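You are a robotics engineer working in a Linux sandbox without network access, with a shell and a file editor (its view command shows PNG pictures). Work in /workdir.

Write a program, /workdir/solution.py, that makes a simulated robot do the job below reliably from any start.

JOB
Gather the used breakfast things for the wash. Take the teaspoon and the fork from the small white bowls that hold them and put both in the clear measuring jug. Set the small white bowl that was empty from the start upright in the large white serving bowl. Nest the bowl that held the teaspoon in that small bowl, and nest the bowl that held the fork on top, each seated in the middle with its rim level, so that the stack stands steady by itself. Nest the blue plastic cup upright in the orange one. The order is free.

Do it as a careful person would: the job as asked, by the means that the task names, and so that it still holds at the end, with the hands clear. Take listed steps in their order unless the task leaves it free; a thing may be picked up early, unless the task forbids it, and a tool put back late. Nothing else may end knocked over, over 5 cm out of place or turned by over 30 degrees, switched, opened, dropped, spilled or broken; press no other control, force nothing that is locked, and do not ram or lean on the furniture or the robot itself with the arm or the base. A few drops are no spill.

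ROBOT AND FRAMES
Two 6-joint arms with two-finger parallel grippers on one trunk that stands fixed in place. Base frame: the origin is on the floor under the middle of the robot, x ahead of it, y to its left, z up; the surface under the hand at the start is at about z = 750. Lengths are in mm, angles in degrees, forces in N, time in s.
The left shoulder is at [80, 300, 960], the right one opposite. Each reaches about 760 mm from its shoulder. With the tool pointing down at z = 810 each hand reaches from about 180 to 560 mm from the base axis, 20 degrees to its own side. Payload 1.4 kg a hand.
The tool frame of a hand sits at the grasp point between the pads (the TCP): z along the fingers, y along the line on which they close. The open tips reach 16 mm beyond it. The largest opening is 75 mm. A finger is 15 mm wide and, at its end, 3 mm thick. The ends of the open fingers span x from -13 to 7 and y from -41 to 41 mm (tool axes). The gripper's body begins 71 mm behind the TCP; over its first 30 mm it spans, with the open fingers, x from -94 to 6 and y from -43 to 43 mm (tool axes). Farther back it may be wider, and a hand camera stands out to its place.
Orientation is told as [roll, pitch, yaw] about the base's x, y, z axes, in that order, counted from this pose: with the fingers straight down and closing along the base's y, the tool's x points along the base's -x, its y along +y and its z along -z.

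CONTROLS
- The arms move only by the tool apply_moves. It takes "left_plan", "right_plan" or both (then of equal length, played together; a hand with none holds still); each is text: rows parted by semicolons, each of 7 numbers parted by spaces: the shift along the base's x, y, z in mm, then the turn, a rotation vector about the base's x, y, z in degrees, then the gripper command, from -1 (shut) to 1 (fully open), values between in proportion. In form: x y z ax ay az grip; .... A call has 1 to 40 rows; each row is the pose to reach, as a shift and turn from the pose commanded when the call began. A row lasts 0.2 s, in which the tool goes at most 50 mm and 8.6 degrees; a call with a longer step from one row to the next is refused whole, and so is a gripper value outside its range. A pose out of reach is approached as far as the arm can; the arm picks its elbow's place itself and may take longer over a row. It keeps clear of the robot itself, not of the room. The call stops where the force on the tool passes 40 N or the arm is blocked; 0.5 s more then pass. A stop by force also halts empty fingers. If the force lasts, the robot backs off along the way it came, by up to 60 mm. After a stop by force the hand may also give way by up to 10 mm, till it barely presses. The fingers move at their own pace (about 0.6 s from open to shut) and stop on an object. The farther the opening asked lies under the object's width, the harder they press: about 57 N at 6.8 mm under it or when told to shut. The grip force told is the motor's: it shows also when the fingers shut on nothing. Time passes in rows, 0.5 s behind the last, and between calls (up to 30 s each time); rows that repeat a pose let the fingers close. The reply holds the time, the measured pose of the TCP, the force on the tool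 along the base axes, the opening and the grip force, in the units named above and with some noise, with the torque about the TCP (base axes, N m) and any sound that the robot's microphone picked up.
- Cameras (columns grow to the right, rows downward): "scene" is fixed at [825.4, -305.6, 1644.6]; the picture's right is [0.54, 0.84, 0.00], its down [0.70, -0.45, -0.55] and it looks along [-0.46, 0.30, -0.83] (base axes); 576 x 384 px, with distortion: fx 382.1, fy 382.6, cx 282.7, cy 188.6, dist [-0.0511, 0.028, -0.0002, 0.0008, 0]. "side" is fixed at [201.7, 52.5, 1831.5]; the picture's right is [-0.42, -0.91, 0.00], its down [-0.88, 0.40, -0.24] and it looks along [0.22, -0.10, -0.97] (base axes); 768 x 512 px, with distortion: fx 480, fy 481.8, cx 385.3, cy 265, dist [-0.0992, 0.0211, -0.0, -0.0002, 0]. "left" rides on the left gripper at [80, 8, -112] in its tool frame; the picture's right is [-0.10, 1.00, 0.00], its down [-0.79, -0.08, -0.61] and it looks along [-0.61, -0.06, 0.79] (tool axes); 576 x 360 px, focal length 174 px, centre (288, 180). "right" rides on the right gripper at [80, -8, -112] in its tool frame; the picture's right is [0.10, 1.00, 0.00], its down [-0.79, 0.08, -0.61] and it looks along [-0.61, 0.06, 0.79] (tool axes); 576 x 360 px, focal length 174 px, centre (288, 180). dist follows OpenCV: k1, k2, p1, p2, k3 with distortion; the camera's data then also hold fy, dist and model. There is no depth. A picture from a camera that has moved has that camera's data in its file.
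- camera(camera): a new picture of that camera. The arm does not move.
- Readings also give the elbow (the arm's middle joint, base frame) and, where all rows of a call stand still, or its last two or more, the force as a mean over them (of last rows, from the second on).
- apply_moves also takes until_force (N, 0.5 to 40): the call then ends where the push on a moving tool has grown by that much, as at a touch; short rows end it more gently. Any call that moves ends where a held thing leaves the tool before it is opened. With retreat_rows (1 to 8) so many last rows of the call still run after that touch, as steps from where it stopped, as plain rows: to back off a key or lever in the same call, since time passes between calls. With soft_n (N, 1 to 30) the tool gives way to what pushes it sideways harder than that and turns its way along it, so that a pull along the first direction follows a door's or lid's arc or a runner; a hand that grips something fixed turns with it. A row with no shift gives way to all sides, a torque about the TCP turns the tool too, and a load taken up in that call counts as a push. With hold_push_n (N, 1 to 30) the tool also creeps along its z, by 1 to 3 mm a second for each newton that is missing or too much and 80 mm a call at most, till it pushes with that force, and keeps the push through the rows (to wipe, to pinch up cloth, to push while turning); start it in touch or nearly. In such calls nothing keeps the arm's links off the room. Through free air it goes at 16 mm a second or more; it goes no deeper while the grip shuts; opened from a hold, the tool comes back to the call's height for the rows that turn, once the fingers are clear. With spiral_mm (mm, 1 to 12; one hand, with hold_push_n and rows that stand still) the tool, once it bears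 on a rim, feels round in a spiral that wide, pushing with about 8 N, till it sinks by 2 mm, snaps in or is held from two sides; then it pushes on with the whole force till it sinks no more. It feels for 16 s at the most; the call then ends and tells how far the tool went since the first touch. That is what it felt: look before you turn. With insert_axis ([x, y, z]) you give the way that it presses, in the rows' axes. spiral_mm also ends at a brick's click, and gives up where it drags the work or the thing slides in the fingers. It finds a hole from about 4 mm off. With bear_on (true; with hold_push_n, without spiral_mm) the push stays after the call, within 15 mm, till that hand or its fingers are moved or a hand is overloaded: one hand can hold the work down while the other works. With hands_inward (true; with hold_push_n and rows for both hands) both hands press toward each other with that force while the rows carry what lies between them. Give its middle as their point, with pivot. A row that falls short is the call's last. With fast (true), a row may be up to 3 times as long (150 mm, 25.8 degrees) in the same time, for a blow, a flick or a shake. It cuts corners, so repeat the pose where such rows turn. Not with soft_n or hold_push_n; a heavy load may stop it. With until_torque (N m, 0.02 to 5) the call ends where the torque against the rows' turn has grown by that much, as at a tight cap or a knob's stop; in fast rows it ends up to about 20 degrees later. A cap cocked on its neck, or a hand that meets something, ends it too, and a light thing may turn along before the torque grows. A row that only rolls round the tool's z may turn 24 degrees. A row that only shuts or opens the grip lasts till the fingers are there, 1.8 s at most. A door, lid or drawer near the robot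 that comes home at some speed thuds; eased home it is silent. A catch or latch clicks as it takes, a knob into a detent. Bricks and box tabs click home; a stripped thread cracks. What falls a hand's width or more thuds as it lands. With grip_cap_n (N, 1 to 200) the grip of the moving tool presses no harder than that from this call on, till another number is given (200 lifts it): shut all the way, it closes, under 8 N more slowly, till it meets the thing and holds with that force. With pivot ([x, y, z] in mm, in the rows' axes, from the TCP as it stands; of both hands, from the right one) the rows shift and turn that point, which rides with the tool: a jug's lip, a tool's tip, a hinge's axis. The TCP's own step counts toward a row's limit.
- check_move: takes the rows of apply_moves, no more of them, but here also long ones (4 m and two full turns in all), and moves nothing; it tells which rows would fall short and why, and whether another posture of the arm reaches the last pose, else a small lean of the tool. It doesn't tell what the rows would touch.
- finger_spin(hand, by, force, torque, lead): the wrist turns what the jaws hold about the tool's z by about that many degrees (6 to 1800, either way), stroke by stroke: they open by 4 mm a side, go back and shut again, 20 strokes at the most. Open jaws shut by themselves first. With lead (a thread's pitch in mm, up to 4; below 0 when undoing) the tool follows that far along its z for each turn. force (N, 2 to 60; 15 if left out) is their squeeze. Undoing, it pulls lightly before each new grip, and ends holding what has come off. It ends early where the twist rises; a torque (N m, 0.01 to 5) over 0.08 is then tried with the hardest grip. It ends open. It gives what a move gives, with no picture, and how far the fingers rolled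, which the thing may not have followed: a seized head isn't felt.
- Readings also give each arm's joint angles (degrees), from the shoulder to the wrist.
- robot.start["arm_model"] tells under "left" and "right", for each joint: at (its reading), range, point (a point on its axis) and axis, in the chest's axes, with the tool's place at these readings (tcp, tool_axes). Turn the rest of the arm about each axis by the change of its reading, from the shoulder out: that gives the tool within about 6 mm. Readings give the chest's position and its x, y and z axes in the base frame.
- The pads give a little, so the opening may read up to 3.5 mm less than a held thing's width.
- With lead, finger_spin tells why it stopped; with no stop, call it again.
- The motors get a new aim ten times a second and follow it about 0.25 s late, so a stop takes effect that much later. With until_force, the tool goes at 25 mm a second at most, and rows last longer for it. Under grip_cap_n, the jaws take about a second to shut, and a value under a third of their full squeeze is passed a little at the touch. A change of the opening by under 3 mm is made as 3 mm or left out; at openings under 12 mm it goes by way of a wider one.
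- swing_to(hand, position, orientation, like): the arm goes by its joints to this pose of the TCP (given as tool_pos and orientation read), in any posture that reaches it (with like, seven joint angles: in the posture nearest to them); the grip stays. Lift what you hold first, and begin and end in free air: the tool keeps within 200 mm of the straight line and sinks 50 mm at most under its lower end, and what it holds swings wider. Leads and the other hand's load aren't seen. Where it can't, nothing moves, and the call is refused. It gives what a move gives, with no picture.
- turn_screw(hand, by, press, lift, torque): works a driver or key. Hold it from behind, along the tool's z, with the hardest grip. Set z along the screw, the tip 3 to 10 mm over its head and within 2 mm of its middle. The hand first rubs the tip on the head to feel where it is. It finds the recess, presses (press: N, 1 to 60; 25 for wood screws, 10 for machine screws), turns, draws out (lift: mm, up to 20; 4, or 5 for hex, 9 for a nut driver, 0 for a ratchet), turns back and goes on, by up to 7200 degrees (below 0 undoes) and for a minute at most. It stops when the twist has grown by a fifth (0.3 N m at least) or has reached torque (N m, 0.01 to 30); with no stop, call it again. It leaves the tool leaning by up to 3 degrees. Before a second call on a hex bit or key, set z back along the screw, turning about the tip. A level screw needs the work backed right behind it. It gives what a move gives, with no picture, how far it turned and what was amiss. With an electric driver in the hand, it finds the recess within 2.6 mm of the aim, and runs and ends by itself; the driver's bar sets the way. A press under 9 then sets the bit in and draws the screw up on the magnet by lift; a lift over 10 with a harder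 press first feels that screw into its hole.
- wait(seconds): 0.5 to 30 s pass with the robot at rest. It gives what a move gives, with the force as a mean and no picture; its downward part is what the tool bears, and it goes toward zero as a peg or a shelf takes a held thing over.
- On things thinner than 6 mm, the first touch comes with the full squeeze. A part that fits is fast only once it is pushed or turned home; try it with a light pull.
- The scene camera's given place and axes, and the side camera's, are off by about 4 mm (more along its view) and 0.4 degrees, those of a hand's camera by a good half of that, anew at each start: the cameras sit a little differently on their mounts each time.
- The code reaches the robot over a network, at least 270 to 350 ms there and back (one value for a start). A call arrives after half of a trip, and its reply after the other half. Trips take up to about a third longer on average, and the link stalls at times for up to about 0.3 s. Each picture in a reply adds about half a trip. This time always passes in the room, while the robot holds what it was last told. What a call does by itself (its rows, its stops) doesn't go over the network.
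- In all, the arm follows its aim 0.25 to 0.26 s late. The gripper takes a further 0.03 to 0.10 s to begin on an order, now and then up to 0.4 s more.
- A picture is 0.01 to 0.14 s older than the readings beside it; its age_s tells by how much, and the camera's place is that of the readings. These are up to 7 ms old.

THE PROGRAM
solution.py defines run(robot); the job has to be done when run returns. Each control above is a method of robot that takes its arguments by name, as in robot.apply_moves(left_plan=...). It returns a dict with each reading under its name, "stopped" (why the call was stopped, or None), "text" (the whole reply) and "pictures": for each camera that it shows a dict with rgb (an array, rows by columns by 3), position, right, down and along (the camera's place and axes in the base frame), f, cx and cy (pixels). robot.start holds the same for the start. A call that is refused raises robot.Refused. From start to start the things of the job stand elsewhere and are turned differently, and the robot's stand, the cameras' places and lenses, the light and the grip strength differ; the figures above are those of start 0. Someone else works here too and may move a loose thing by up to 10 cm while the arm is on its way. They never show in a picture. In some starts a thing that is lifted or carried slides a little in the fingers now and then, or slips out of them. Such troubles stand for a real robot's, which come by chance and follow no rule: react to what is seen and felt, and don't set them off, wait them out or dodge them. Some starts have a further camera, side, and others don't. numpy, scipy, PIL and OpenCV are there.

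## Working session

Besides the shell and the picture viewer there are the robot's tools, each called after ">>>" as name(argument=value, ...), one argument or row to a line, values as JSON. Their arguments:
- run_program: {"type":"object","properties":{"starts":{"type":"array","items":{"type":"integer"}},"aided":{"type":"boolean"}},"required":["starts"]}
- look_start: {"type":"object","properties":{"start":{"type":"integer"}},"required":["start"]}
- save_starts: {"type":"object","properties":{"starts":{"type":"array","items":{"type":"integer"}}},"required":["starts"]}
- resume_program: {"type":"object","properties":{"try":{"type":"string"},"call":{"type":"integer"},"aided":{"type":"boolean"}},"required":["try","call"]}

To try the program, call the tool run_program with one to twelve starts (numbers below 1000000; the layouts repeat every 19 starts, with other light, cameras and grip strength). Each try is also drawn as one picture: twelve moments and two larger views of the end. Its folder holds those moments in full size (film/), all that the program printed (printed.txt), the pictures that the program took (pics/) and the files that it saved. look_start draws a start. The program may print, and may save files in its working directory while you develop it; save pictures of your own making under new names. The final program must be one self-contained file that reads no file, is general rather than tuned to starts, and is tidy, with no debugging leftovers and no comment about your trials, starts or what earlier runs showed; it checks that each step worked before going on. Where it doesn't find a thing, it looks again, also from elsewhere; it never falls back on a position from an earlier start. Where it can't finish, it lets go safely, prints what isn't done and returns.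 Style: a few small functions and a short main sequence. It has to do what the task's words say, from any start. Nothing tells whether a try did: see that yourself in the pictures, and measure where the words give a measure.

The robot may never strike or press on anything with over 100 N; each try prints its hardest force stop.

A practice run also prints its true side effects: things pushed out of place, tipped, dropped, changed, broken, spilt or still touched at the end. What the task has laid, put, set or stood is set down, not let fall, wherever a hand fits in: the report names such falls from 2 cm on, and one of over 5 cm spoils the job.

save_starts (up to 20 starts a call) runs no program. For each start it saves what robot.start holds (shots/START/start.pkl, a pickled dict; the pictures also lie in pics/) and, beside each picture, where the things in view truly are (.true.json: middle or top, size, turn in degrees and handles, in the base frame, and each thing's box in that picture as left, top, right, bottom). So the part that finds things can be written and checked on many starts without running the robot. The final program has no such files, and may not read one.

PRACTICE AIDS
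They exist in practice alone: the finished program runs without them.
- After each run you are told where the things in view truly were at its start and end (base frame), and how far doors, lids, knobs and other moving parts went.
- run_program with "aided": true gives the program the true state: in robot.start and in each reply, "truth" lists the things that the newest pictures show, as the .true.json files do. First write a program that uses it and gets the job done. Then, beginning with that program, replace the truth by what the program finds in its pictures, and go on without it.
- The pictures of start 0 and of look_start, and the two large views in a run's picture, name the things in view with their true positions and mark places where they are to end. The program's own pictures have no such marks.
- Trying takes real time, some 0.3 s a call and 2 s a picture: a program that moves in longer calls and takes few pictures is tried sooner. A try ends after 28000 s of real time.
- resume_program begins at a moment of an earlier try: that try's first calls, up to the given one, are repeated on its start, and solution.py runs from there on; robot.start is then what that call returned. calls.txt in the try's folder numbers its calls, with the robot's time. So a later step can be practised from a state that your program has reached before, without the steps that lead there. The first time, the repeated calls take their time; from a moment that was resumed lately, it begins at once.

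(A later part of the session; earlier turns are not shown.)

```bash
cd /workdir; sed -n 1,420p prog.py
```

```text
"""Gathers the breakfast things: cutlery into the jug, the bowls into a stack, one cup into the other.

Lengths are in mm. Every vessel is a known shape whose outline is fitted to the pictures; the same fit tells how far
the cameras and hands are from where they are read. Each thing is taken, put in its place and checked there.
"""
from contextlib import suppress
from itertools import permutations

import cv2
import numpy as np
from scipy.linalg import block_diag
from scipy.spatial.transform import Rotation

TABLE = 750.0
ABOVE_ALL = TABLE + 185
HAND_CAMERA = np.array([80, 0, -112])
X, Y, UP = np.eye(3)
TOOL_DOWN = np.diag([-1.0, 1.0, -1.0])
JOINTS = [0, 1, 3, 4, 5, 6]
JOINT_PLAY = np.radians([0.25, 0.8, 0.45, 0.33, 0.38, 0.32])
STRETCHED_ELBOW = np.radians(34)
RANDOM = np.random.default_rng(0)

# Vessels: (depth below the rim, outer radius).
BOWL = [(0, 73.6), (1.2, 75), (8, 74), (18, 71.5), (28, 68), (38, 62.5), (48, 55), (58, 44), (67, 31)]
SERVING_BOWL = [(0, 123), (2, 125), (12, 123), (26, 119.5), (41, 113), (56, 104), (71, 90.5), (85, 73.5), (99, 50)]
CUP = [(0, 36.3), (1, 36.5), (50, 32.6), (100, 28.5)]
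JUG = [(0, 59.7), (1, 60), (72, 54), (145, 48)]
# Cutlery: (way from the grip toward the head, height, half width), from the handle's end to the tip.
TEASPOON = [(-24, -1, 4), (0, 0, 4), (34, 6, 2.6), (55, 10, 2), (68, 9, 2.5), (76, 7, 10), (90, 6, 14), (103, 6, 12), (114, 7, 4)]
FORK = [(-52, -3, 5.5), (0, 0, 5), (35, 0, 3.2), (58, -3, 3), (70, -5, 7), (84, -6, 11), (112, 1, 12), (142, 15, 10)]
LEAST_SHARE = {"white": 0.3, "blue": 0.25, "orange": 0.25, "clear": 0.25, "steel": 0.25}
# How far a vessel's pose may be off: shifts in mm and turns in radians, in its own axes.
ON_TABLE = np.array([6, 6, 0.2, 0.002, 0.002, 0.002])
ANYHOW = np.array([4, 4, 4, 0.06, 0.06, 0.06])


class Trouble(Exception):
    """A step did not go as planned."""


def trace(*a):
    pass


# Geometry

def unit(v):
    return v / np.maximum(length(v)[..., None], 1e-9)


def length(v):
    return np.linalg.norm(v, axis=-1)


def ramp(value, low, high):
    return np.clip((value - low) / (high - low), 0, 1)


def grid(*values):
    return [v.ravel() for v in np.meshgrid(*values, indexing="ij")]


def apply(matrix, v):
    return (matrix @ np.asarray(v, float)[..., None])[..., 0]


def turn(vector):
    """Rotation matrices from rotation vectors of any leading shape."""
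    return Rotation.from_rotvec(vector.reshape(-1, 3)).as_matrix().reshape(vector.shape + (3,))


def about(axis, degrees):
    return turn(np.radians(degrees)[..., None] * axis)


def turn_between(start, end):
    """Rotation vectors that take the axes start to the axes end."""
    change = end @ np.swapaxes(start, -1, -2)
    return Rotation.from_matrix(change.reshape(-1, 3, 3)).as_rotvec().reshape(change.shape[:-1])


def placed(points, centres, axes):
    """Points of a body's own frame in the base frame, for each of the body's poses."""
    return centres[..., None, :] + points @ np.swapaxes(axes, -1, -2)


def moved(twists, lever):
    """Shifts and turns as they act on a point at the end of that lever."""
    return np.hstack([twists[:, :3] + np.cross(twists[:, 3:], lever), twists[:, 3:]])


def resample(rows, run, marks):
    return np.stack([np.interp(marks, run, column) for column in rows.T], -1)


def ring(count):
    angle = np.linspace(0, 2 * np.pi, count, endpoint=False)
    return np.stack([np.cos(angle), np.sin(angle), 0 * angle], 1)


def box(xs, ys, zs):
    return np.stack(grid(xs, ys, zs), 1).astype(float)


TILES = box([330, 530, 730], np.arange(-500, 501, 200), [0])
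LOOKOUTS = box([450, 650], [-300, 0, 300], [TABLE + 150])


# What carries the cameras

class Stand:
    """error holds the shift and the turn that give a fixed camera's true pose."""

    def __init__(self, name, picture):
        self.name, self.place, self.error = name, np.array(picture["position"]), np.zeros(6)

    def correct(self, place, axes):
        return place + self.error[:3], turn(self.error[3:]) @ axes

    def twists(self, point):
        return moved(np.eye(6), point - self.place)


class Arm:
    """q holds the joint readings, error the six joints' offsets and a shift that give the true pose."""

    def __init__(self, robot, name):
        model, chest = robot.start["arm_model"][name], np.array(robot.start["chest position"])
        self.robot, self.name = robot, name
        self.zero = np.radians(model["at"])[JOINTS]
        self.low, self.high = np.radians(np.add(model["range"], [2, -2]))[JOINTS].T
        self.pivots, self.spindles = np.array(model["point"])[JOINTS] + chest, unit(np.array(model["axis"])[JOINTS])
        self.tcp, self.tool = np.array(model["tcp"]) + chest, Rotation.from_matrix(np.array(model["tool_axes"]).T).as_matrix()
        self.error, self.lag, self.grip, self.load = np.zeros(9), np.zeros(6), 75, None
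        self.low[2], self.q = STRETCHED_ELBOW, self.zero
        self.read(robot.start)
        self.aim = self.seen_at = self.q

    def forward(self, q, error=np.zeros(9)):
        """The tool's place and axes, the joints' places, and the Jacobian (turns scaled by 200 mm)."""
        axes, shift, pivots, spindles = np.eye(3) + 0 * q[..., :1, None], error[6:], [], []
        for i, (pivot, spindle) in enumerate(zip(self.pivots, self.spindles)):
            pivots.append(axes @ pivot + shift)
            spindles.append(axes @ spindle)
            axes = axes @ turn(spindle * (q[..., i, None] + error[i] - self.zero[i]))
            shift = pivots[-1] - axes @ pivot
        place, pivots, spindles = axes @ self.tcp + shift, np.stack(pivots, -2), np.stack(spindles, -2)
        jacobian = np.concatenate([np.cross(spindles, place[..., None, :] - pivots), 200 * spindles], -1)
        return place, axes @ self.tool, pivots, jacobian

    def solve(self, place, axes, error, seed):
        """Joint readings for tool poses, and by how much they miss."""
        q, low = np.broadcast_to(seed, place.shape[:-1] + (6,)), np.minimum(self.low, seed)
        for _ in range(20):
            now, now_axes, _, jacobian = self.forward(q, error)
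            miss = np.concatenate([place - now, 200 * turn_between(now_axes, axes)], -1)
            normal = jacobian @ np.swapaxes(jacobian, -1, -2) + (20 + length(miss) ** 2 / 2)[..., None, None] * np.eye(6)
            pull = jacobian @ miss[..., None]
            stuck = np.where(np.linalg.solve(normal, pull)[..., 0] > 0, q >= self.high, q <= low)
            q = np.clip(q + np.linalg.solve(normal + 1e12 * stuck[..., None] * np.eye(6), pull)[..., 0], low, self.high)
        return q, length(miss)

    def slack(self, place, axes):
        """Degrees left to the nearest joint limit; negative out of reach."""
        q, miss = self.solve(place, axes, self.error, self.zero)
        return np.degrees(np.minimum(q - self.low, self.high - q)).min(-1) - miss

    def pose(self):
        return self.forward(self.q, self.error)[:2]

    def correct(self, place, axes):
        """The true pose of what rides on the hand, from the pose that is read."""
        (read, read_axes, *_), (true, true_axes) = self.forward(self.q), self.pose()
        return true + true_axes @ read_axes.T @ (place - read), true_axes @ read_axes.T @ axes

    def twists(self, point):
        """How each part of the error shifts and turns what rides on the hand."""
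        place, _, _, jacobian = self.forward(self.q, self.error)
        return moved(np.vstack([jacobian / np.repeat([1, 200], 3), np.eye(3, 6)]), point - place)

    def doubt(self, degrees, shift):
        """The covariance of joint offsets that leave the tool's place as it is, and of shifts."""
        offsets = np.radians(degrees)[:, None] * np.hstack([np.eye(6), -self.forward(self.q)[3][:, :3]])
        return offsets.T @ offsets + np.diag([0] * 6 + [shift ** 2] * 3)

    def read(self, reply):
        """Takes over the readings. Returns how far a joint has turned since the last ones."""
        place, before = np.array(reply[self.name + "_tool_pos"]), self.q
        axes = Rotation.from_euler("xyz", reply[self.name + "_orientation"], degrees=True).as_matrix() @ TOOL_DOWN
        self.q = self.solve(place, axes, np.zeros(9), np.radians(reply[self.name + "_joint angles"])[JOINTS])[0]
        self.opening = reply[self.name + "_opening"]
        if self.load:
            self.load.follow()
        return np.degrees(np.abs(self.q - before).max())

    def play(self, aims):
        """One call through these commanded postures."""
        places, axes = self.forward(np.vstack([self.aim, aims]))[:2]
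        rows = np.column_stack([places - places[0], np.degrees(turn_between(axes[0], axes)), 0 * places[:, 0] + self.grip / 37.5 - 1])
        reply = self.robot.apply_moves(**{self.name + "_plan": "; ".join(" ".join(f"{v:.2f}" for v in row) for row in rows[1:])})
        moved, self.aim = self.read(reply), aims[-1]
        if reply["stopped"] or "out of reach" in reply["text"]:
            self.aim, self.lag = self.q, np.zeros(6)
        if self.load and (self.opening < 0.6 or "left the tool" in str(reply["stopped"])):
            lost = self.load
            lost.lay(lost.centre, lost.axes)
            lost.lost, lost.inside = True, None
            raise Trouble(f"the {lost.name} is not in the fingers")
        if reply["stopped"] or "out of reach" in reply["text"]:
            raise Trouble(reply["stopped"] or "out of reach")
        return moved

    def follow(self, postures, pace=1.0):
        """Goes through joint postures; each joint is led by its sag and by the play that its friction gives it."""
        self.aim = self.aim if self.load else self.q + self.lag
        aims, sag = [self.aim], self.aim - self.q - self.lag
        for before, posture in zip([self.q, *postures], postures):
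            self.lag = np.clip(self.lag + 10 * (posture - before), -JOINT_PLAY - np.abs(sag) / 5, JOINT_PLAY + np.abs(sag) / 5)
            aims.append(np.clip(posture + sag + self.lag, self.low - 0.02, self.high + 0.02))
        self.sweep(np.array(aims), pace)

    def sweep(self, aims, pace):
        places, axes = self.forward(aims)[:2]
        run = np.r_[0, np.maximum(length(np.diff(places, axis=0)) / 26, length(turn_between(axes[:-1], axes[1:])) / 0.09).cumsum()]
        aims = resample(aims, run, np.linspace(0, run[-1], int(run[-1] / pace) + 2))
        for first in range(1, len(aims), 32):
            self.play(aims[first:first + 32])
        for _ in range(6):
            if self.play(aims[-1:]) < 0.5:
                break
            trace("moving", np.degrees(self.q[2]))

    def line(self, place, axes=None, pace=0.5):
        start, start_axes = self.pose()
        share = np.linspace(0, 1, 2 + int(length(place - start) / 25))[1:, None]
        spin = turn_between(start_axes, start_axes if axes is None else axes)
        self.follow(self.solve(start + share * (place - start), turn(share * spin) @ start_axes, self.error, self.q)[0], pace)

    def unload(self):
        """Leaves the load's weight to what it stands on, so that the hand doesn't spring up as it opens."""
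        self.sweep(np.array([self.aim, self.q + self.lag]), 0.3)

    def jaws(self, opening):
        self.grip = opening
        self.play(np.array([self.aim, self.aim]))

    def parts(self, opening):
        """The corners of the hand's convex parts in tool axes: two fingers, the slide, the motor, the camera."""
        sections = ((16, (-4, 3), 3), (0, (-13, 7), 6), (-35, (-27, 7), 14), (-71, (-60, 7), 24))
        fingers = [np.vstack([box(xs, side * (opening / 2 + np.array([0, thick])), [z]) for z, xs, thick in sections]) for side in (-1, 1)]
        return fingers + [box((-94, 7), (-45, 45), (-71, -101)), box((-76, -12), (-32, 32), (-101, -150)), box((72, 108), (-24, 24), (-105, -142))]

    def skin(self, opening):
        """Points spread over the hand, in tool axes."""
        parts = self.parts(opening)
        points = [np.linspace(finger[:-4], finger[4:], 5).reshape(-1, 3) for finger in parts[:2]]
        points += [box(*map(np.linspace, block[0], block[-1], (5, 5, 2))) for block in parts[2:]]
        return np.vstack(points + [np.linspace([-10, 0, -130], [72, 0, -125], 5)])


# Things

class Thing:
    """centre and axes are its pose: the one it was laid in, carried along by the arm that holds it, plus its error."""

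    def __init__(self, name):
        self.name, self.arm, self.inside, self.home = name, None, None, None
        self.lay(np.zeros(3), np.eye(3))
        self.lost = True

    def frame(self):
        return self.arm.pose() if self.arm else (np.zeros(3), np.eye(3))

    def lay(self, centre, axes, arm=None):
        if self.arm:
            self.arm.load = None
        if arm:
            arm.load = self
        self.arm, self.error, self.lost = arm, np.zeros(6), False
        origin, frame = self.frame()
        self.laid = frame.T @ (centre - origin), frame.T @ axes
        self.follow()

    def follow(self):
        origin, frame = self.frame()
        self.centre = origin + frame @ (self.laid[0] + self.laid[1] @ self.error[:3])
        self.axes = frame @ self.laid[1] @ turn(self.error[3:])

    def hold(self):
        """The tool's pose in the thing's own frame."""
        place, axes = self.frame()
        return self.axes.T @ (place - self.centre), self.axes.T @ axes

    def containers(self):
        return [self.inside, *self.inside.containers()] if self.inside else []


class Vessel(Thing):
    """centre is the middle of the rim; seat is the height of its rim over that of the vessel it is to stand in."""
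    open_to_take, open_to_leave, leeway, highest_release = 36, 15, 3.5, 10

    def __init__(self, name, colour, profile, seat=None):
        super().__init__(name)
        self.colour, self.seat = colour, seat
        self.depths, self.radii = np.array(profile, float).T
        self.height = self.depths[-1]

    def radius(self, depth):
        return np.interp(depth, self.depths, self.radii)

    def surface(self, count=72):
        """Rings on the outer wall."""
        rings = self.radii[:, None, None] * ring(count) - self.depths[:, None, None] * UP
        return placed(rings.reshape(-1, 3), self.centre, self.axes)

    def twists(self, point):
        return moved(block_diag(self.axes.T, self.axes.T), point - self.centre)

    def distance(self, points):
        own = (points - self.centre) @ self.axes
        depth, out = -own[..., 2], length(own[..., :2])
        wall = np.maximum(-depth, np.abs(out - self.radius(depth) + 2) - 2)
        handle = np.maximum(8 - depth, np.abs(out - 80) - 22) + 3
        return np.minimum(wall, handle) if self.colour == "clear" else wall

    def ground(self, points):
        """The height of its inside under these points."""
        out = length(points[..., :2] - self.centre[:2])
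        depth = np.interp(out + 5, self.radii[:0:-1], self.depths[:0:-1])
        return np.where(out < self.radii[1], self.centre[2] + 1 - np.minimum(depth, self.height - 8), TABLE)

    def grips(self):
        """Ways to pinch the rim: the tool's poses in the vessel's frame, and how awkward they are."""
        wall, depth = (17, 17) if self.colour == "white" else (5, 13)
        lean, side = grid([10, 20, 30, 40, 48, 56, 64], [-1, 1])
        axes = about(Y, wall) @ about(UP, 90 * side) @ about(Y, -lean) @ TOOL_DOWN
        tips = [self.radius(depth) - 0.5, 0, -depth] + np.outer(0.65 * depth * np.tan(np.radians(lean)) * side, Y)
        return tips - 16 * axes[..., 2], axes, lean / 3 + np.maximum(lean - 45, 0) / 2

    def sides(self):
        """Turns about itself that leave it as it is for the fingers, and how awkward they are."""
        return about(UP, np.arange(0, 360, 10)), 0

    def seats(self, target, arm):
        """Poses from the target's rim in which to leave it, the ways up from there, and how awkward they are."""
        rise = max(v.centre[2] for v in [target, *target.containers()]) - target.centre[2] + self.height - self.seat + 25
        return np.tile(self.seat * UP, (36, 1)), self.sides()[0], np.tile(rise * UP, (36, 1)), 0

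    def stages(self, top):
        """The heights over its seat at which to look on the way down."""
        return self.height - self.seat + 12, self.height - self.seat - 15, 12, -2

    def seated(self, target):
        """Whether it stands upright in the middle of the target, all the way down."""
        offset = self.centre - target.centre
        play = 6 if self.seat > 0 else 14
        return length(offset[:2]) < play and abs(offset[2] - self.seat) < 5 and length(self.axes[:2, 2]) < np.radians(3.5)


class Utensil(Thing):
    """centre is the grip on the handle; the first axis points to the head, the third off the upper face."""
    open_to_take, open_to_leave, leeway, highest_release = 26, 20, 8, 40

    def __init__(self, name, stations):
        super().__init__(name)
        stations = np.array(stations, float)
        along, height, self.widths = resample(stations, stations[:, 0], np.linspace(*stations[[0, -1], 0], 30)).T
        self.spine, self.middle = np.stack([along, 0 * along, height], 1), (along[0] + along[-1]) / 2 * X
        sides = [self.spine + np.outer(side * self.widths, Y) for side in (-1, 1)]
        border = np.vstack([sides[0], sides[1][::-1]])
        beyond = np.array([side[end] + way * gap * X for side in sides for end, way in ((0, -1), (-1, 1)) for gap in (8, 14)])
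        self.strokes = np.vstack([border, beyond - 2.5 * X]), np.vstack([np.roll(border, 1, 0), beyond + 2.5 * X])
        self.margin = np.vstack([border + 5 * step for step in np.vstack([np.eye(3), -np.eye(3)])])
        self.worth = np.r_[np.ones(len(border)), -np.ones(len(beyond))]

    def surface(self, count=None):
        return placed(self.spine, self.centre, self.axes)

    def distance(self, points):
        own = (points - self.centre) @ self.axes
        return length(own - np.clip(own, self.spine[0] * X, self.spine[-1] * X)) - 10

    def midpoint(self):
        return self.centre + self.axes @ self.middle

    def turn_over(self):
        for points in (self.spine, self.margin, *self.strokes):
            points[:, 2] *= -1

    def grips(self):
        angle, along = grid([-12, 0, 8, 16, 24, 32, 45], [0, 8, 18, 30, 42])
        axes = about(Y, -angle) @ about(UP, 180) @ TOOL_DOWN
        return resample(self.spine, self.spine[:, 0], along) - 5 * axes[..., 2], axes, along / 3

    def sides(self):
        roll = np.arange(-40, 41, 10)
        return about(X, roll), (roll / 9) ** 2

    def seats(self, jug, arm):
        """Head down, with the tip on the floor and the handle leaning away from the arm."""
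        swing, lean, farthest, side, height = grid(np.arange(-45, 46, 15), [6, 14, 22, 30], [-26, 5], [-20, 0, 20], [16, 25, 38, 52])
        heading = about(UP, np.degrees(np.arctan2(*(jug.centre - arm.pivots[0])[1::-1])) + swing)
        axes = heading @ about(Y, 90 + lean) @ about(X, 180)
        tips = apply(heading, np.c_[np.clip(32 - 133 * np.tan(np.radians(lean)), -30 + np.abs(side) / 3, farthest), side, 0 * side])
        centres = tips + np.outer(height - jug.height, UP) - axes @ self.spine[-1]
        awkward = np.abs(swing) / 20 - lean / 4 + np.abs(side) / 5 + np.interp(height, [16, 25, 52], [0, 12, 110])
        return centres, axes, np.outer(jug.height + 31 - height, UP) - 0.3 * tips, awkward

    def stages(self, top):
        return top * np.array([0.9, 0.6, 0.3, 0.13, 0])

    def seated(self, jug):
        return self.inside is jug


# Pictures

class View:
    def __init__(self, mount, picture):
```

```bash
cd /workdir; sed -n 420,790p prog.py
```

```text
    def __init__(self, mount, picture):
        self.mount = mount
        self.place, self.axes = self.given = (
            np.array(picture["position"], float),
            Rotation.from_matrix(np.array([picture[key] for key in ("right", "down", "along")]).T).as_matrix())
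        self.focal = np.array([picture["f"], picture.get("fy", picture["f"])])
        self.middle, self.dist = np.array([picture["cx"], picture["cy"]]) - 0.5, picture.get("dist", np.zeros(5))
        self.rgb = cv2.GaussianBlur(np.asarray(picture["rgb"], np.float32), (0, 0), 0.7)
        self.clear = np.pad(np.ones(np.subtract(self.rgb.shape[:2], 4), np.float32), 2)
        self.blurred, self.fit, self.good = {}, {}, True

    def project(self, points):
        x, y, z = np.moveaxis((points - self.place) @ self.axes, -1, 0)
        z = np.maximum(z, np.hypot(x, y) / 3 + 1)
        x, y = x / z, y / z
        k1, k2, p1, p2, k3 = self.dist
        r2 = np.minimum(x * x + y * y, 1.5)
        gain = 1 + r2 * (k1 + r2 * (k2 + r2 * k3))
        bent = [x * gain + 2 * p1 * x * y + p2 * (r2 + 2 * x * x), y * gain + 2 * p2 * x * y + p1 * (r2 + 2 * y * y)]
        return np.stack(bent, -1) * self.focal + self.middle

    def colours(self, pixels, blur):
        """Logarithms of red, green and blue, so that differences don't depend on the light."""
        if blur not in self.blurred:
            self.blurred[blur] = cv2.GaussianBlur(np.log(self.rgb + 10), (0, 0), blur / 2.5)
        return sample(self.blurred[blur], pixels)

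    def grain(self, pixels, blur):
        """The direction across the edges there, as a vector of twice its angle that is near 1 long on a clear edge."""
        if -blur not in self.blurred:
            down, right = np.gradient(np.log(self.rgb + 10), axis=(0, 1))
            field = np.stack([right ** 2 - down ** 2, 2 * right * down], -1).sum(2) / ((right ** 2 + down ** 2).sum(2, keepdims=True) + 0.01)
            self.blurred[-blur] = cv2.GaussianBlur(field, (0, 0), blur)
        return sample(self.blurred[-blur], pixels)

    def share(self, vessels):
        """How much of these vessels' outlines lay on edges in the last fit."""
        on, seen = sum((self.fit.get(vessel, 0) for vessel in vessels), np.array([0.01, 0.02]))
        return on / seen

    def cover(self, points):
        """The pixels that a convex body covers."""
        image = np.zeros_like(self.clear)
        if ((points - self.place) @ self.axes[:, 2]).min() > 5:
            cv2.fillConvexPoly(image, cv2.convexHull(np.int32(self.project(points) + 0.5)), 1)
        return image


def sample(image, pixels):
    flat = np.float32(pixels).reshape(-1, pixels.shape[-2], 2)
    return cv2.remap(image, flat, None, cv2.INTER_LINEAR).reshape(pixels.shape[:-1] + image.shape[2:])


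def outward(pixels):
    """Outward normals of a closed curve."""
    normals = unit((np.roll(pixels, -1, 0) - np.roll(pixels, 1, 0)) @ [[0, -1], [1, 0]])
    return normals * np.sign((normals * (pixels - pixels.mean(0))).sum())


def outline(view, vessel, count):
    """Points where the view's rays graze the vessel, and the picture's outward normals there."""
    mesh = vessel.surface()
    hull = cv2.convexHull(np.float32(view.project(mesh)), returnPoints=False)[:, 0]
    corners = mesh[np.r_[hull, hull[0]]]
    run = np.r_[0, length(np.diff(corners, axis=0)).cumsum()]
    points = resample(corners, run, np.linspace(0, run[-1], count, endpoint=False))
    return points, outward(view.project(points))


def contrast(colour, inner, outer):
    """From 0 to 1: how well the colours on both sides of an outline suit a vessel of that colour."""
    red, green, blue = np.moveaxis(inner, -1, 0)
    paler, step = blue - outer[..., 2], length(inner - outer)
    if colour == "white":
        return ramp(np.maximum(paler, -0.7 * paler), 0.03, 0.5) * ramp(blue - red, -0.7, -0.4) * ramp(blue, 3.4, 3.9)
    if colour == "blue":
        return ramp(step, 0.1, 0.7) * ramp(blue - red, -0.2, 0.1)
    if colour == "orange":
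        return ramp(step, 0.1, 0.5) * ramp(red - green, 0.4, 0.6)
    return ramp(paler, 0.02, 0.2) * ramp(blue - red, -0.1, -0.25)


def likeness(view, vessel, mask, blur=2.5, twists=np.zeros((1, 6))):
    """The shares of the outline that match the picture and that are in sight, for each shift and turn of the vessel."""
    points, normals = outline(view, vessel, 40)
    pixels = view.project(points + twists[:, None, :3] + np.cross(twists[:, None, 3:], points - vessel.centre))
    inner, outer = (view.colours(pixels + side * blur * normals, blur) for side in (-1, 1))
    seen = sample(mask, pixels)
    return np.array([(contrast(vessel.colour, inner, outer) * seen).mean(1), seen.mean(1)])


def utensil_likeness(view, utensil, mask, blur, centres, axes):
    """How much of a utensil's outline lies along edges that end with it, and how much is in sight, for each pose."""
    starts, ends = (view.project(placed(points, centres, axes)) for points in utensil.strokes)
    x, y = np.moveaxis(unit(ends - starts), -1, 0)
    grain, middles = view.grain((starts + ends) / 2, blur), (starts + ends) / 2
    seen = sample(mask, middles) * ramp(length(ends - starts), 0, 4)
    along = grain[..., 0] * (y * y - x * x) - grain[..., 1] * 2 * x * y
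    along = np.where(utensil.worth > 0, along, np.maximum(along, 0))
    return np.array([(along * seen) @ utensil.worth, seen @ np.maximum(utensil.worth, 0)]) / len(utensil.worth)


def edges(view, vessel, mask, reach):
    """Points of the outline and the near rim, their pixels' gain per mm, and how far off the picture's edges lie."""
    points, normals = outline(view, vessel, 120)
    rim = vessel.surface()[72:144]
    near = ((view.project(points) - view.project(rim)[:, None]) * normals).sum(2).min(1) > 2 * reach + 1
    points, normals = np.vstack([points, rim[near]]), np.vstack([normals, outward(view.project(rim))[near]])
    pixels, steps = view.project(points), np.arange(-reach - 0.5, reach + 0.6, 0.5)
    gain = apply(np.stack([view.project(points + d) - pixels for d in 0.1 * np.eye(3)], 1) * 10, normals)
    probes = pixels[:, None] + steps[:, None] * normals[:, None]
    change = np.gradient(sample(view.rgb, probes), axis=1) * (sample(mask, probes) > 0.99)[..., None]
    pale = vessel.colour in ("white", "clear")
    strength = np.abs(change[..., 2]) if pale else length(change) / 1.5
    favour = np.where(pale & (change[..., 2] > 0), 0.55, 1) * (1 - 0.4 * (steps / reach) ** 2)
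    best = (np.minimum(strength, 6 + strength / 10) * favour)[:, 1:-1].argmax(1) + 1
    a, b, c = (strength[np.arange(len(best)), best + k] for k in (-1, 0, 1))
    offsets = steps[best] + np.clip(0.25 * (a - c) / np.minimum(a - 2 * b + c, -1e-3), -0.5, 0.5)
    seen = sample(mask, pixels[None])[0] > 0.99
    return points[seen], gain[seen], np.where(b > (0.8 if vessel.colour == "clear" else 1.5), offsets, 1000)[seen]


def search(score, trials, spread, blurs):
    """Keeps the best trials and breeds new ones ever closer round them. Returns the best one and its score."""
    for blur in blurs:
        scores = np.concatenate([score(trials[first:first + 1000], blur) for first in range(0, len(trials), 1000)])
        best = trials[np.argsort(-scores)[:len(trials) // 30]]
        trials = np.vstack([best, best.repeat(29, 0) + RANDOM.normal(size=(29 * len(best), len(spread))) @ spread * blur / blurs[0]])
    return best[0], scores.max()


def robust_step(rows, offsets, reach, information, pull):
    """A least-squares step that explains the offsets but for outliers; and the information that it rests on."""
    step = np.zeros(rows.shape[1])
    for _ in range(6):
        weight = 1 / (1 + ((offsets - rows @ step) / (reach / 2.5)) ** 2) ** 2 / reach ** 2
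        total = rows.T @ (weight[:, None] * rows) + information
        step = np.linalg.solve(total, rows.T @ (weight * offsets) + information @ pull)
    return step, total


# What is known of the scene

class World:
    """A Kalman filter over the errors of the fixed cameras, of the arms and of the vessels' poses."""

    def __init__(self, robot):
        self.robot = robot
        self.arms = [Arm(robot, name) for name in ("left", "right")]
        self.stands = [Stand(name, picture) for name, picture in robot.start["pictures"].items() if name in ("scene", "side")]
        self.serving = Vessel("serving bowl", "white", SERVING_BOWL)
        self.bowls = [Vessel("small bowl", "white", BOWL) for _ in range(3)]
        self.blue, self.orange = Vessel("blue cup", "blue", CUP, 44), Vessel("orange cup", "orange", CUP)
        self.jug = Vessel("jug", "clear", JUG)
        self.vessels = [self.serving, *self.bowls, self.blue, self.orange, self.jug]
        self.cutlery = [Utensil("teaspoon", TEASPOON), Utensil("fork", FORK)]
        doubts = {stand: np.diag([5, 5, 7, 0.008, 0.008, 0.008]) ** 2 for stand in self.stands}
        doubts.update({arm: arm.doubt([1, 2.5, 2.5, 2.5, 1.5, 3], 5) for arm in self.arms})
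        doubts.update({vessel: np.diag(ON_TABLE ** 2) for vessel in self.vessels})
        ends = np.cumsum([len(doubt) for doubt in doubts.values()])
        self.slot = {part: slice(end - len(doubts[part]), end) for part, end in zip(doubts, ends)}
        self.cov = block_diag(*doubts.values())

    def standing(self):
        return [vessel for vessel in self.vessels if not vessel.lost and not vessel.arm]

    def lay(self, thing, centre, axes, doubt, arm=None):
        thing.lay(centre, axes, arm)
        if thing in self.slot:
            slot = self.slot[thing]
            self.cov[slot], self.cov[:, slot] = 0, 0
            self.cov[slot, slot] = np.diag(doubt ** 2)

    def state(self):
        return np.concatenate([part.error for part in self.slot])

    def adopt(self, state, views):
        for part, slot in self.slot.items():
            part.error = state[slot]
        for thing in self.vessels + self.cutlery:
            thing.follow()
        for view in views:
            view.place, view.axes = view.mount.correct(*view.given)

    def motion(self, view, vessel):
        """How each part of the state shifts and turns a vessel, as seen from the view."""
        rows = np.zeros((len(self.cov), 6))
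        for part, sign in ((vessel, 1), (vessel.arm, 1), (view.mount, -1)):
            if part:
                rows[self.slot[part]] += sign * part.twists(vessel.centre)
        return rows

    def picture(self, mount):
        """A new picture, with the robot masked out."""
        view = View(mount, self.robot.camera(camera=mount.name)["pictures"][mount.name])
        view.place, view.axes = mount.correct(*view.given)
        for arm in self.arms:
            place, axes, pivots, _ = arm.forward(arm.q, arm.error)
            bodies = [placed(part + np.sign(part - part.mean(0)) * (2 if arm is mount else 8), place, axes) for part in arm.parts(arm.opening)[:4]]
            bodies += [np.vstack([end + box(*[(-35, 35)] * 3) for end in link]) for link in zip(pivots[1:], pivots[2:]) if arm is not mount]
            for body in bodies:
                view.clear *= 1 - view.cover(body)
        return view

    def masks(self, view):
        """For each vessel, the pixels where no other one hides it."""
        def remoteness(vessel):
            return 0 if vessel.arm else remoteness(vessel.inside) - 0.1 if vessel.inside else length(vessel.centre - view.place)
        free, masks = view.clear, {}
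        for vessel in sorted((v for v in self.vessels if not v.lost), key=remoteness):
            masks[vessel] = free
            for container in vessel.containers():
                masks[vessel] = masks[vessel] * (1 - view.cover(container.surface()) + view.cover(container.surface()[:144]))
            free = free if vessel.colour == "clear" else free - masks[vessel] * view.cover(vessel.surface())
        return masks

    def unexplained(self, view, utensil):
        """The pixels whose edges are not those of another known thing."""
        mask = view.clear.copy()
        for vessel in self.standing():
            rings = np.int32(view.project(vessel.surface()) + 0.5).reshape(-1, 72, 2)
            curves = [cv2.convexHull(rings.reshape(-1, 2)), *rings[[0, -1] if vessel.colour == "clear" else [0]]]
            cv2.polylines(mask, curves, True, 0, int(2 + 6 * view.focal[0] / length(vessel.centre - view.place)))
        for other in self.cutlery:
            if other is not utensil and not other.lost:
                mask *= 1 - view.cover(placed(other.margin, other.centre, other.axes))
        return mask

    def refine(self, views, state, prior):
        """Fits a state to the pictures' edges. Returns how many lie on the outlines, the state and its covariance."""
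        information = np.linalg.inv(self.cov)
        self.adopt(state, views)
        masks = [self.masks(view) for view in views]
        for reach in (5, 3.5, 2.5, 1.5, 1.5):
            rows, offsets = [np.zeros((0, len(state)))], [np.zeros(0)]
            for view, mask in zip(views, masks):
                for vessel in mask:
                    points, gain, offset = edges(view, vessel, mask[vessel], reach)
                    rows.append(np.hstack([gain, np.cross(points - vessel.centre, gain)]) @ self.motion(view, vessel).T)
                    offsets.append(offset)
                    view.fit[vessel] = np.array([(np.abs(offset) < 0.8).sum(), len(offset)]) / 120
            step, total = robust_step(np.vstack(rows), np.concatenate(offsets), reach, information, prior - state)
            state = state + step
            self.adopt(state, views)
        return sum(fit[0] for view in views for fit in view.fit.values()), state, np.linalg.inv(total)

    def seek(self, views, part, vessels, spread):
        """The state with one part's error changed so that these vessels match the pictures' colours best."""
        state, slot = self.state(), self.slot[part]
        pairs = [(view, v, mask, spread @ self.motion(view, v)[slot]) for view in views for v, mask in self.masks(view).items() if v in vessels]

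        def score(trials, blur):
            return sum(likeness(view, v, mask, blur, trials @ twists)[0] for view, v, mask, twists in pairs) - 0.005 * length(trials) ** 2
        state[slot] += search(score, 1.4 * RANDOM.normal(size=(900, len(spread))), 0.5 * np.eye(len(spread)), (9, 6, 4, 2.5))[0] @ spread
        return state

    def age(self):
        """Lets the doubts grow, the more the farther an arm has moved."""
        for arm in self.arms:
            far, arm.seen_at = min(1, np.abs(arm.q - arm.seen_at).max() / 0.7), arm.q
            self.cov[self.slot[arm], self.slot[arm]] += arm.doubt(np.full(6, 0.2 + 0.4 * far), 0.7 + 2 * far)
        for vessel in self.vessels:
            doubt = ANYHOW / 3 if vessel.arm else ANYHOW / 6 if vessel.inside else ON_TABLE / 7
            self.cov[self.slot[vessel], self.slot[vessel]] += np.diag(doubt ** 2)

    def align(self, views):
        """Corrects the state by the pictures that match it."""
        self.age()
        prior, landmarks = self.state(), [v for v in self.standing() if v.colour != "clear"]
        best = self.refine(views, prior, prior)
        searches = [([view], view.mount, landmarks, np.linalg.cholesky(self.cov[(self.slot[view.mount],) * 2]).T)
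                    for view in views if view.share(landmarks) < 0.8]
        searches += [(views, v, [v], np.diag(ANYHOW)) for v in self.vessels if not v.lost and np.diag(self.cov)[self.slot[v]][3] > 3e-4]
        for arguments in searches:
            best = max(best, self.refine(views, self.seek(*arguments), prior), key=lambda result: result[0])
            self.adopt(best[1], views)
        self.refine(views, best[1], prior)
        for view in views:
            view.good = view.share(landmarks) > 0.45
        self.cov = self.refine([view for view in views if view.good], best[1], prior)[2]
        self.adopt(self.state(), views)
        return views

    def look(self, *mounts):
        return self.align([self.picture(mount) for mount in mounts])

    def shows(self, views, vessel):
        """Whether the pictures leave no doubt that a vessel is where it is thought to be."""
        matched, seen = sum(likeness(view, vessel, self.masks(view)[vessel])[:, 0] for view in views)
        trace("shows", vessel.name, matched / (seen + 1e-9), seen, np.mean([view.share([vessel]) for view in views]))
        return seen < 0.25 or matched > LEAST_SHARE[vessel.colour] * seen

    def ground(self, points):
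        """The height of what lies under these points: the table or a vessel's inside."""
        near = [v for v in self.standing() if length(points[..., :2] - v.centre[:2]).min() < v.radii[1]]
        return np.max([0 * points[..., 2] + TABLE] + [vessel.ground(points) for vessel in near], 0)

    def gaps(self, points, ignore=None):
        """How near each set of points comes to each thing of the job."""
        things = self.standing() + [u for u in self.cutlery if not u.lost and not u.arm and u is not ignore]
        return np.array([thing.distance(points).min(-1) for thing in things] or [np.full(points.shape[:-2], np.inf)])


def find_vessel(world, vessel, views):
    """Searches the table, square by square, for a vessel. Returns how well the best place matches, and that place."""
    others = [v for v in world.standing() if v is not vessel and not v.inside]
    shifts = np.pad(box(*[np.arange(-100, 100, 4)] * 2, [0]), ((0, 0), (0, 3)))
    stand_in, found = Vessel(vessel.name, vessel.colour, np.c_[vessel.depths, vessel.radii]), []
    for tile in TILES:
        stand_in.centre = np.r_[tile[:2], TABLE + vessel.height]
        centres = stand_in.centre + shifts[:, :3]
        free = np.min([length(centres - arm.pivots[0]) for arm in world.arms], 0) < 770
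        for other in others:
            free &= length(centres[:, :2] - other.centre[:2]) > vessel.radii[-1] + other.radii[0]
        if free.any():
            matched, seen = sum(likeness(view, stand_in, view.clear, blur, shifts[free]) for view in views for blur in (1, 2.5))
            share = matched / (seen + 0.4 * len(views)) + 0.05 * (length(centres[free] - vessel.centre) < 120)
            found.append((share.max(), centres[free][share.argmax()]))
    return max(found, key=lambda f: f[0], default=(0, None))


def lying(world, utensil, trials):
    """Poses at rest on the table or on the vessels. A trial is x, y, heading, and a small extra height and pitch."""
    spine = resample(utensil.spine, utensil.spine[:, 0], np.linspace(*utensil.spine[[0, -1], 0], 60)) - utensil.middle
    middles, pitch = trials[:, :3] * [1, 1, 0], np.zeros(len(trials))
    for _ in range(4):
        points = placed(spine, middles, about(UP, trials[:, 2]) @ about(Y, pitch))
        handle, head = (world.ground(points) - points[..., 2]).reshape(-1, 2, 30).max(2).T
        pitch = pitch + np.degrees((handle - head) / np.ptp(spine[:, 0]))
    axes = about(UP, trials[:, 2]) @ about(Y, pitch + trials[:, 4])
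    return middles + np.outer((handle + head) / 2 + 1 + trials[:, 3], UP) - axes @ utensil.middle, axes


def leaning(world, utensil, trials):
    """Poses in the jug, head down, against the wall. A trial is the tip's x and y, heading, extra height and roll."""
    tips = trials[:, :2] - world.jug.centre[:2]
    tips = np.c_[tips / np.maximum(1, length(tips) / 42)[:, None], 9 - world.jug.height + 2 * trials[:, 3]]
    heading = about(UP, trials[:, 2])
    along, across = (tips[:, None] @ heading)[:, 0, :2].T
    room = along + np.sqrt(53 ** 2 - across ** 2)
    lean = np.maximum(np.arctan2(room + 3, -tips[:, 2]), np.arcsin(room / np.ptp(utensil.spine[:, 0])))
    axes = heading @ about(Y, 90 - np.degrees(lean)) @ about(X, 36 * trials[:, 4])
    return world.jug.centre + tips - axes @ (utensil.spine[-1] * [1, 1, 0.3]), axes


def dangling(world, utensil, trials):
    """Poses between the pads. A trial is the slide along and across the handle, the swing, a shift aside and a roll."""
    place, axes = utensil.arm.pose()
    swing = about(axes[:, 1], trials[:, 2])
    centres = place + apply(swing, utensil.centre - place + apply(utensil.axes, trials[:, [0, 3, 1]] * [0.5, 0.4, 0.3]))
    return centres, swing @ utensil.axes @ about(X, 4 * trials[:, 4])


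def find_utensil(world, utensil, views, poses, near, spread, count=1800):
    """Searches round a place and heading for a utensil. Returns how well the best pose matches, and that pose."""
    masks = [world.unexplained(view, utensil) for view in views]

    def score(trials, blur):
        pose = poses(world, utensil, trials)
        matched, seen = sum(utensil_likeness(view, utensil, mask, blur, *pose) for view, mask in zip(views, masks))
        strayed = length(trials[:, :3] - near) * (not utensil.lost)
        return matched / (seen + 0.15 * len(views)) - 0.0007 * length(trials[:, 3:]) ** 2 - 0.002 * strayed
    trials = np.r_[near, 0, 0] + RANDOM.uniform(-1, 1, (count, 5)) * np.r_[spread, 0, 0] * RANDOM.choice([0.2, 1, 1], (count, 1))
    best, share = search(score, trials, np.diag([4, 4, 3, 2, 2]), (3, 2.5, 2, 1.5, 1, 0.7, 0.7))
    return share, *(part[0] for part in poses(world, utensil, best[None]))


# Moving

def travel(world, arm, place, axes):
    """Goes to a pose by the way that keeps the hand and its load clear of the things."""
```

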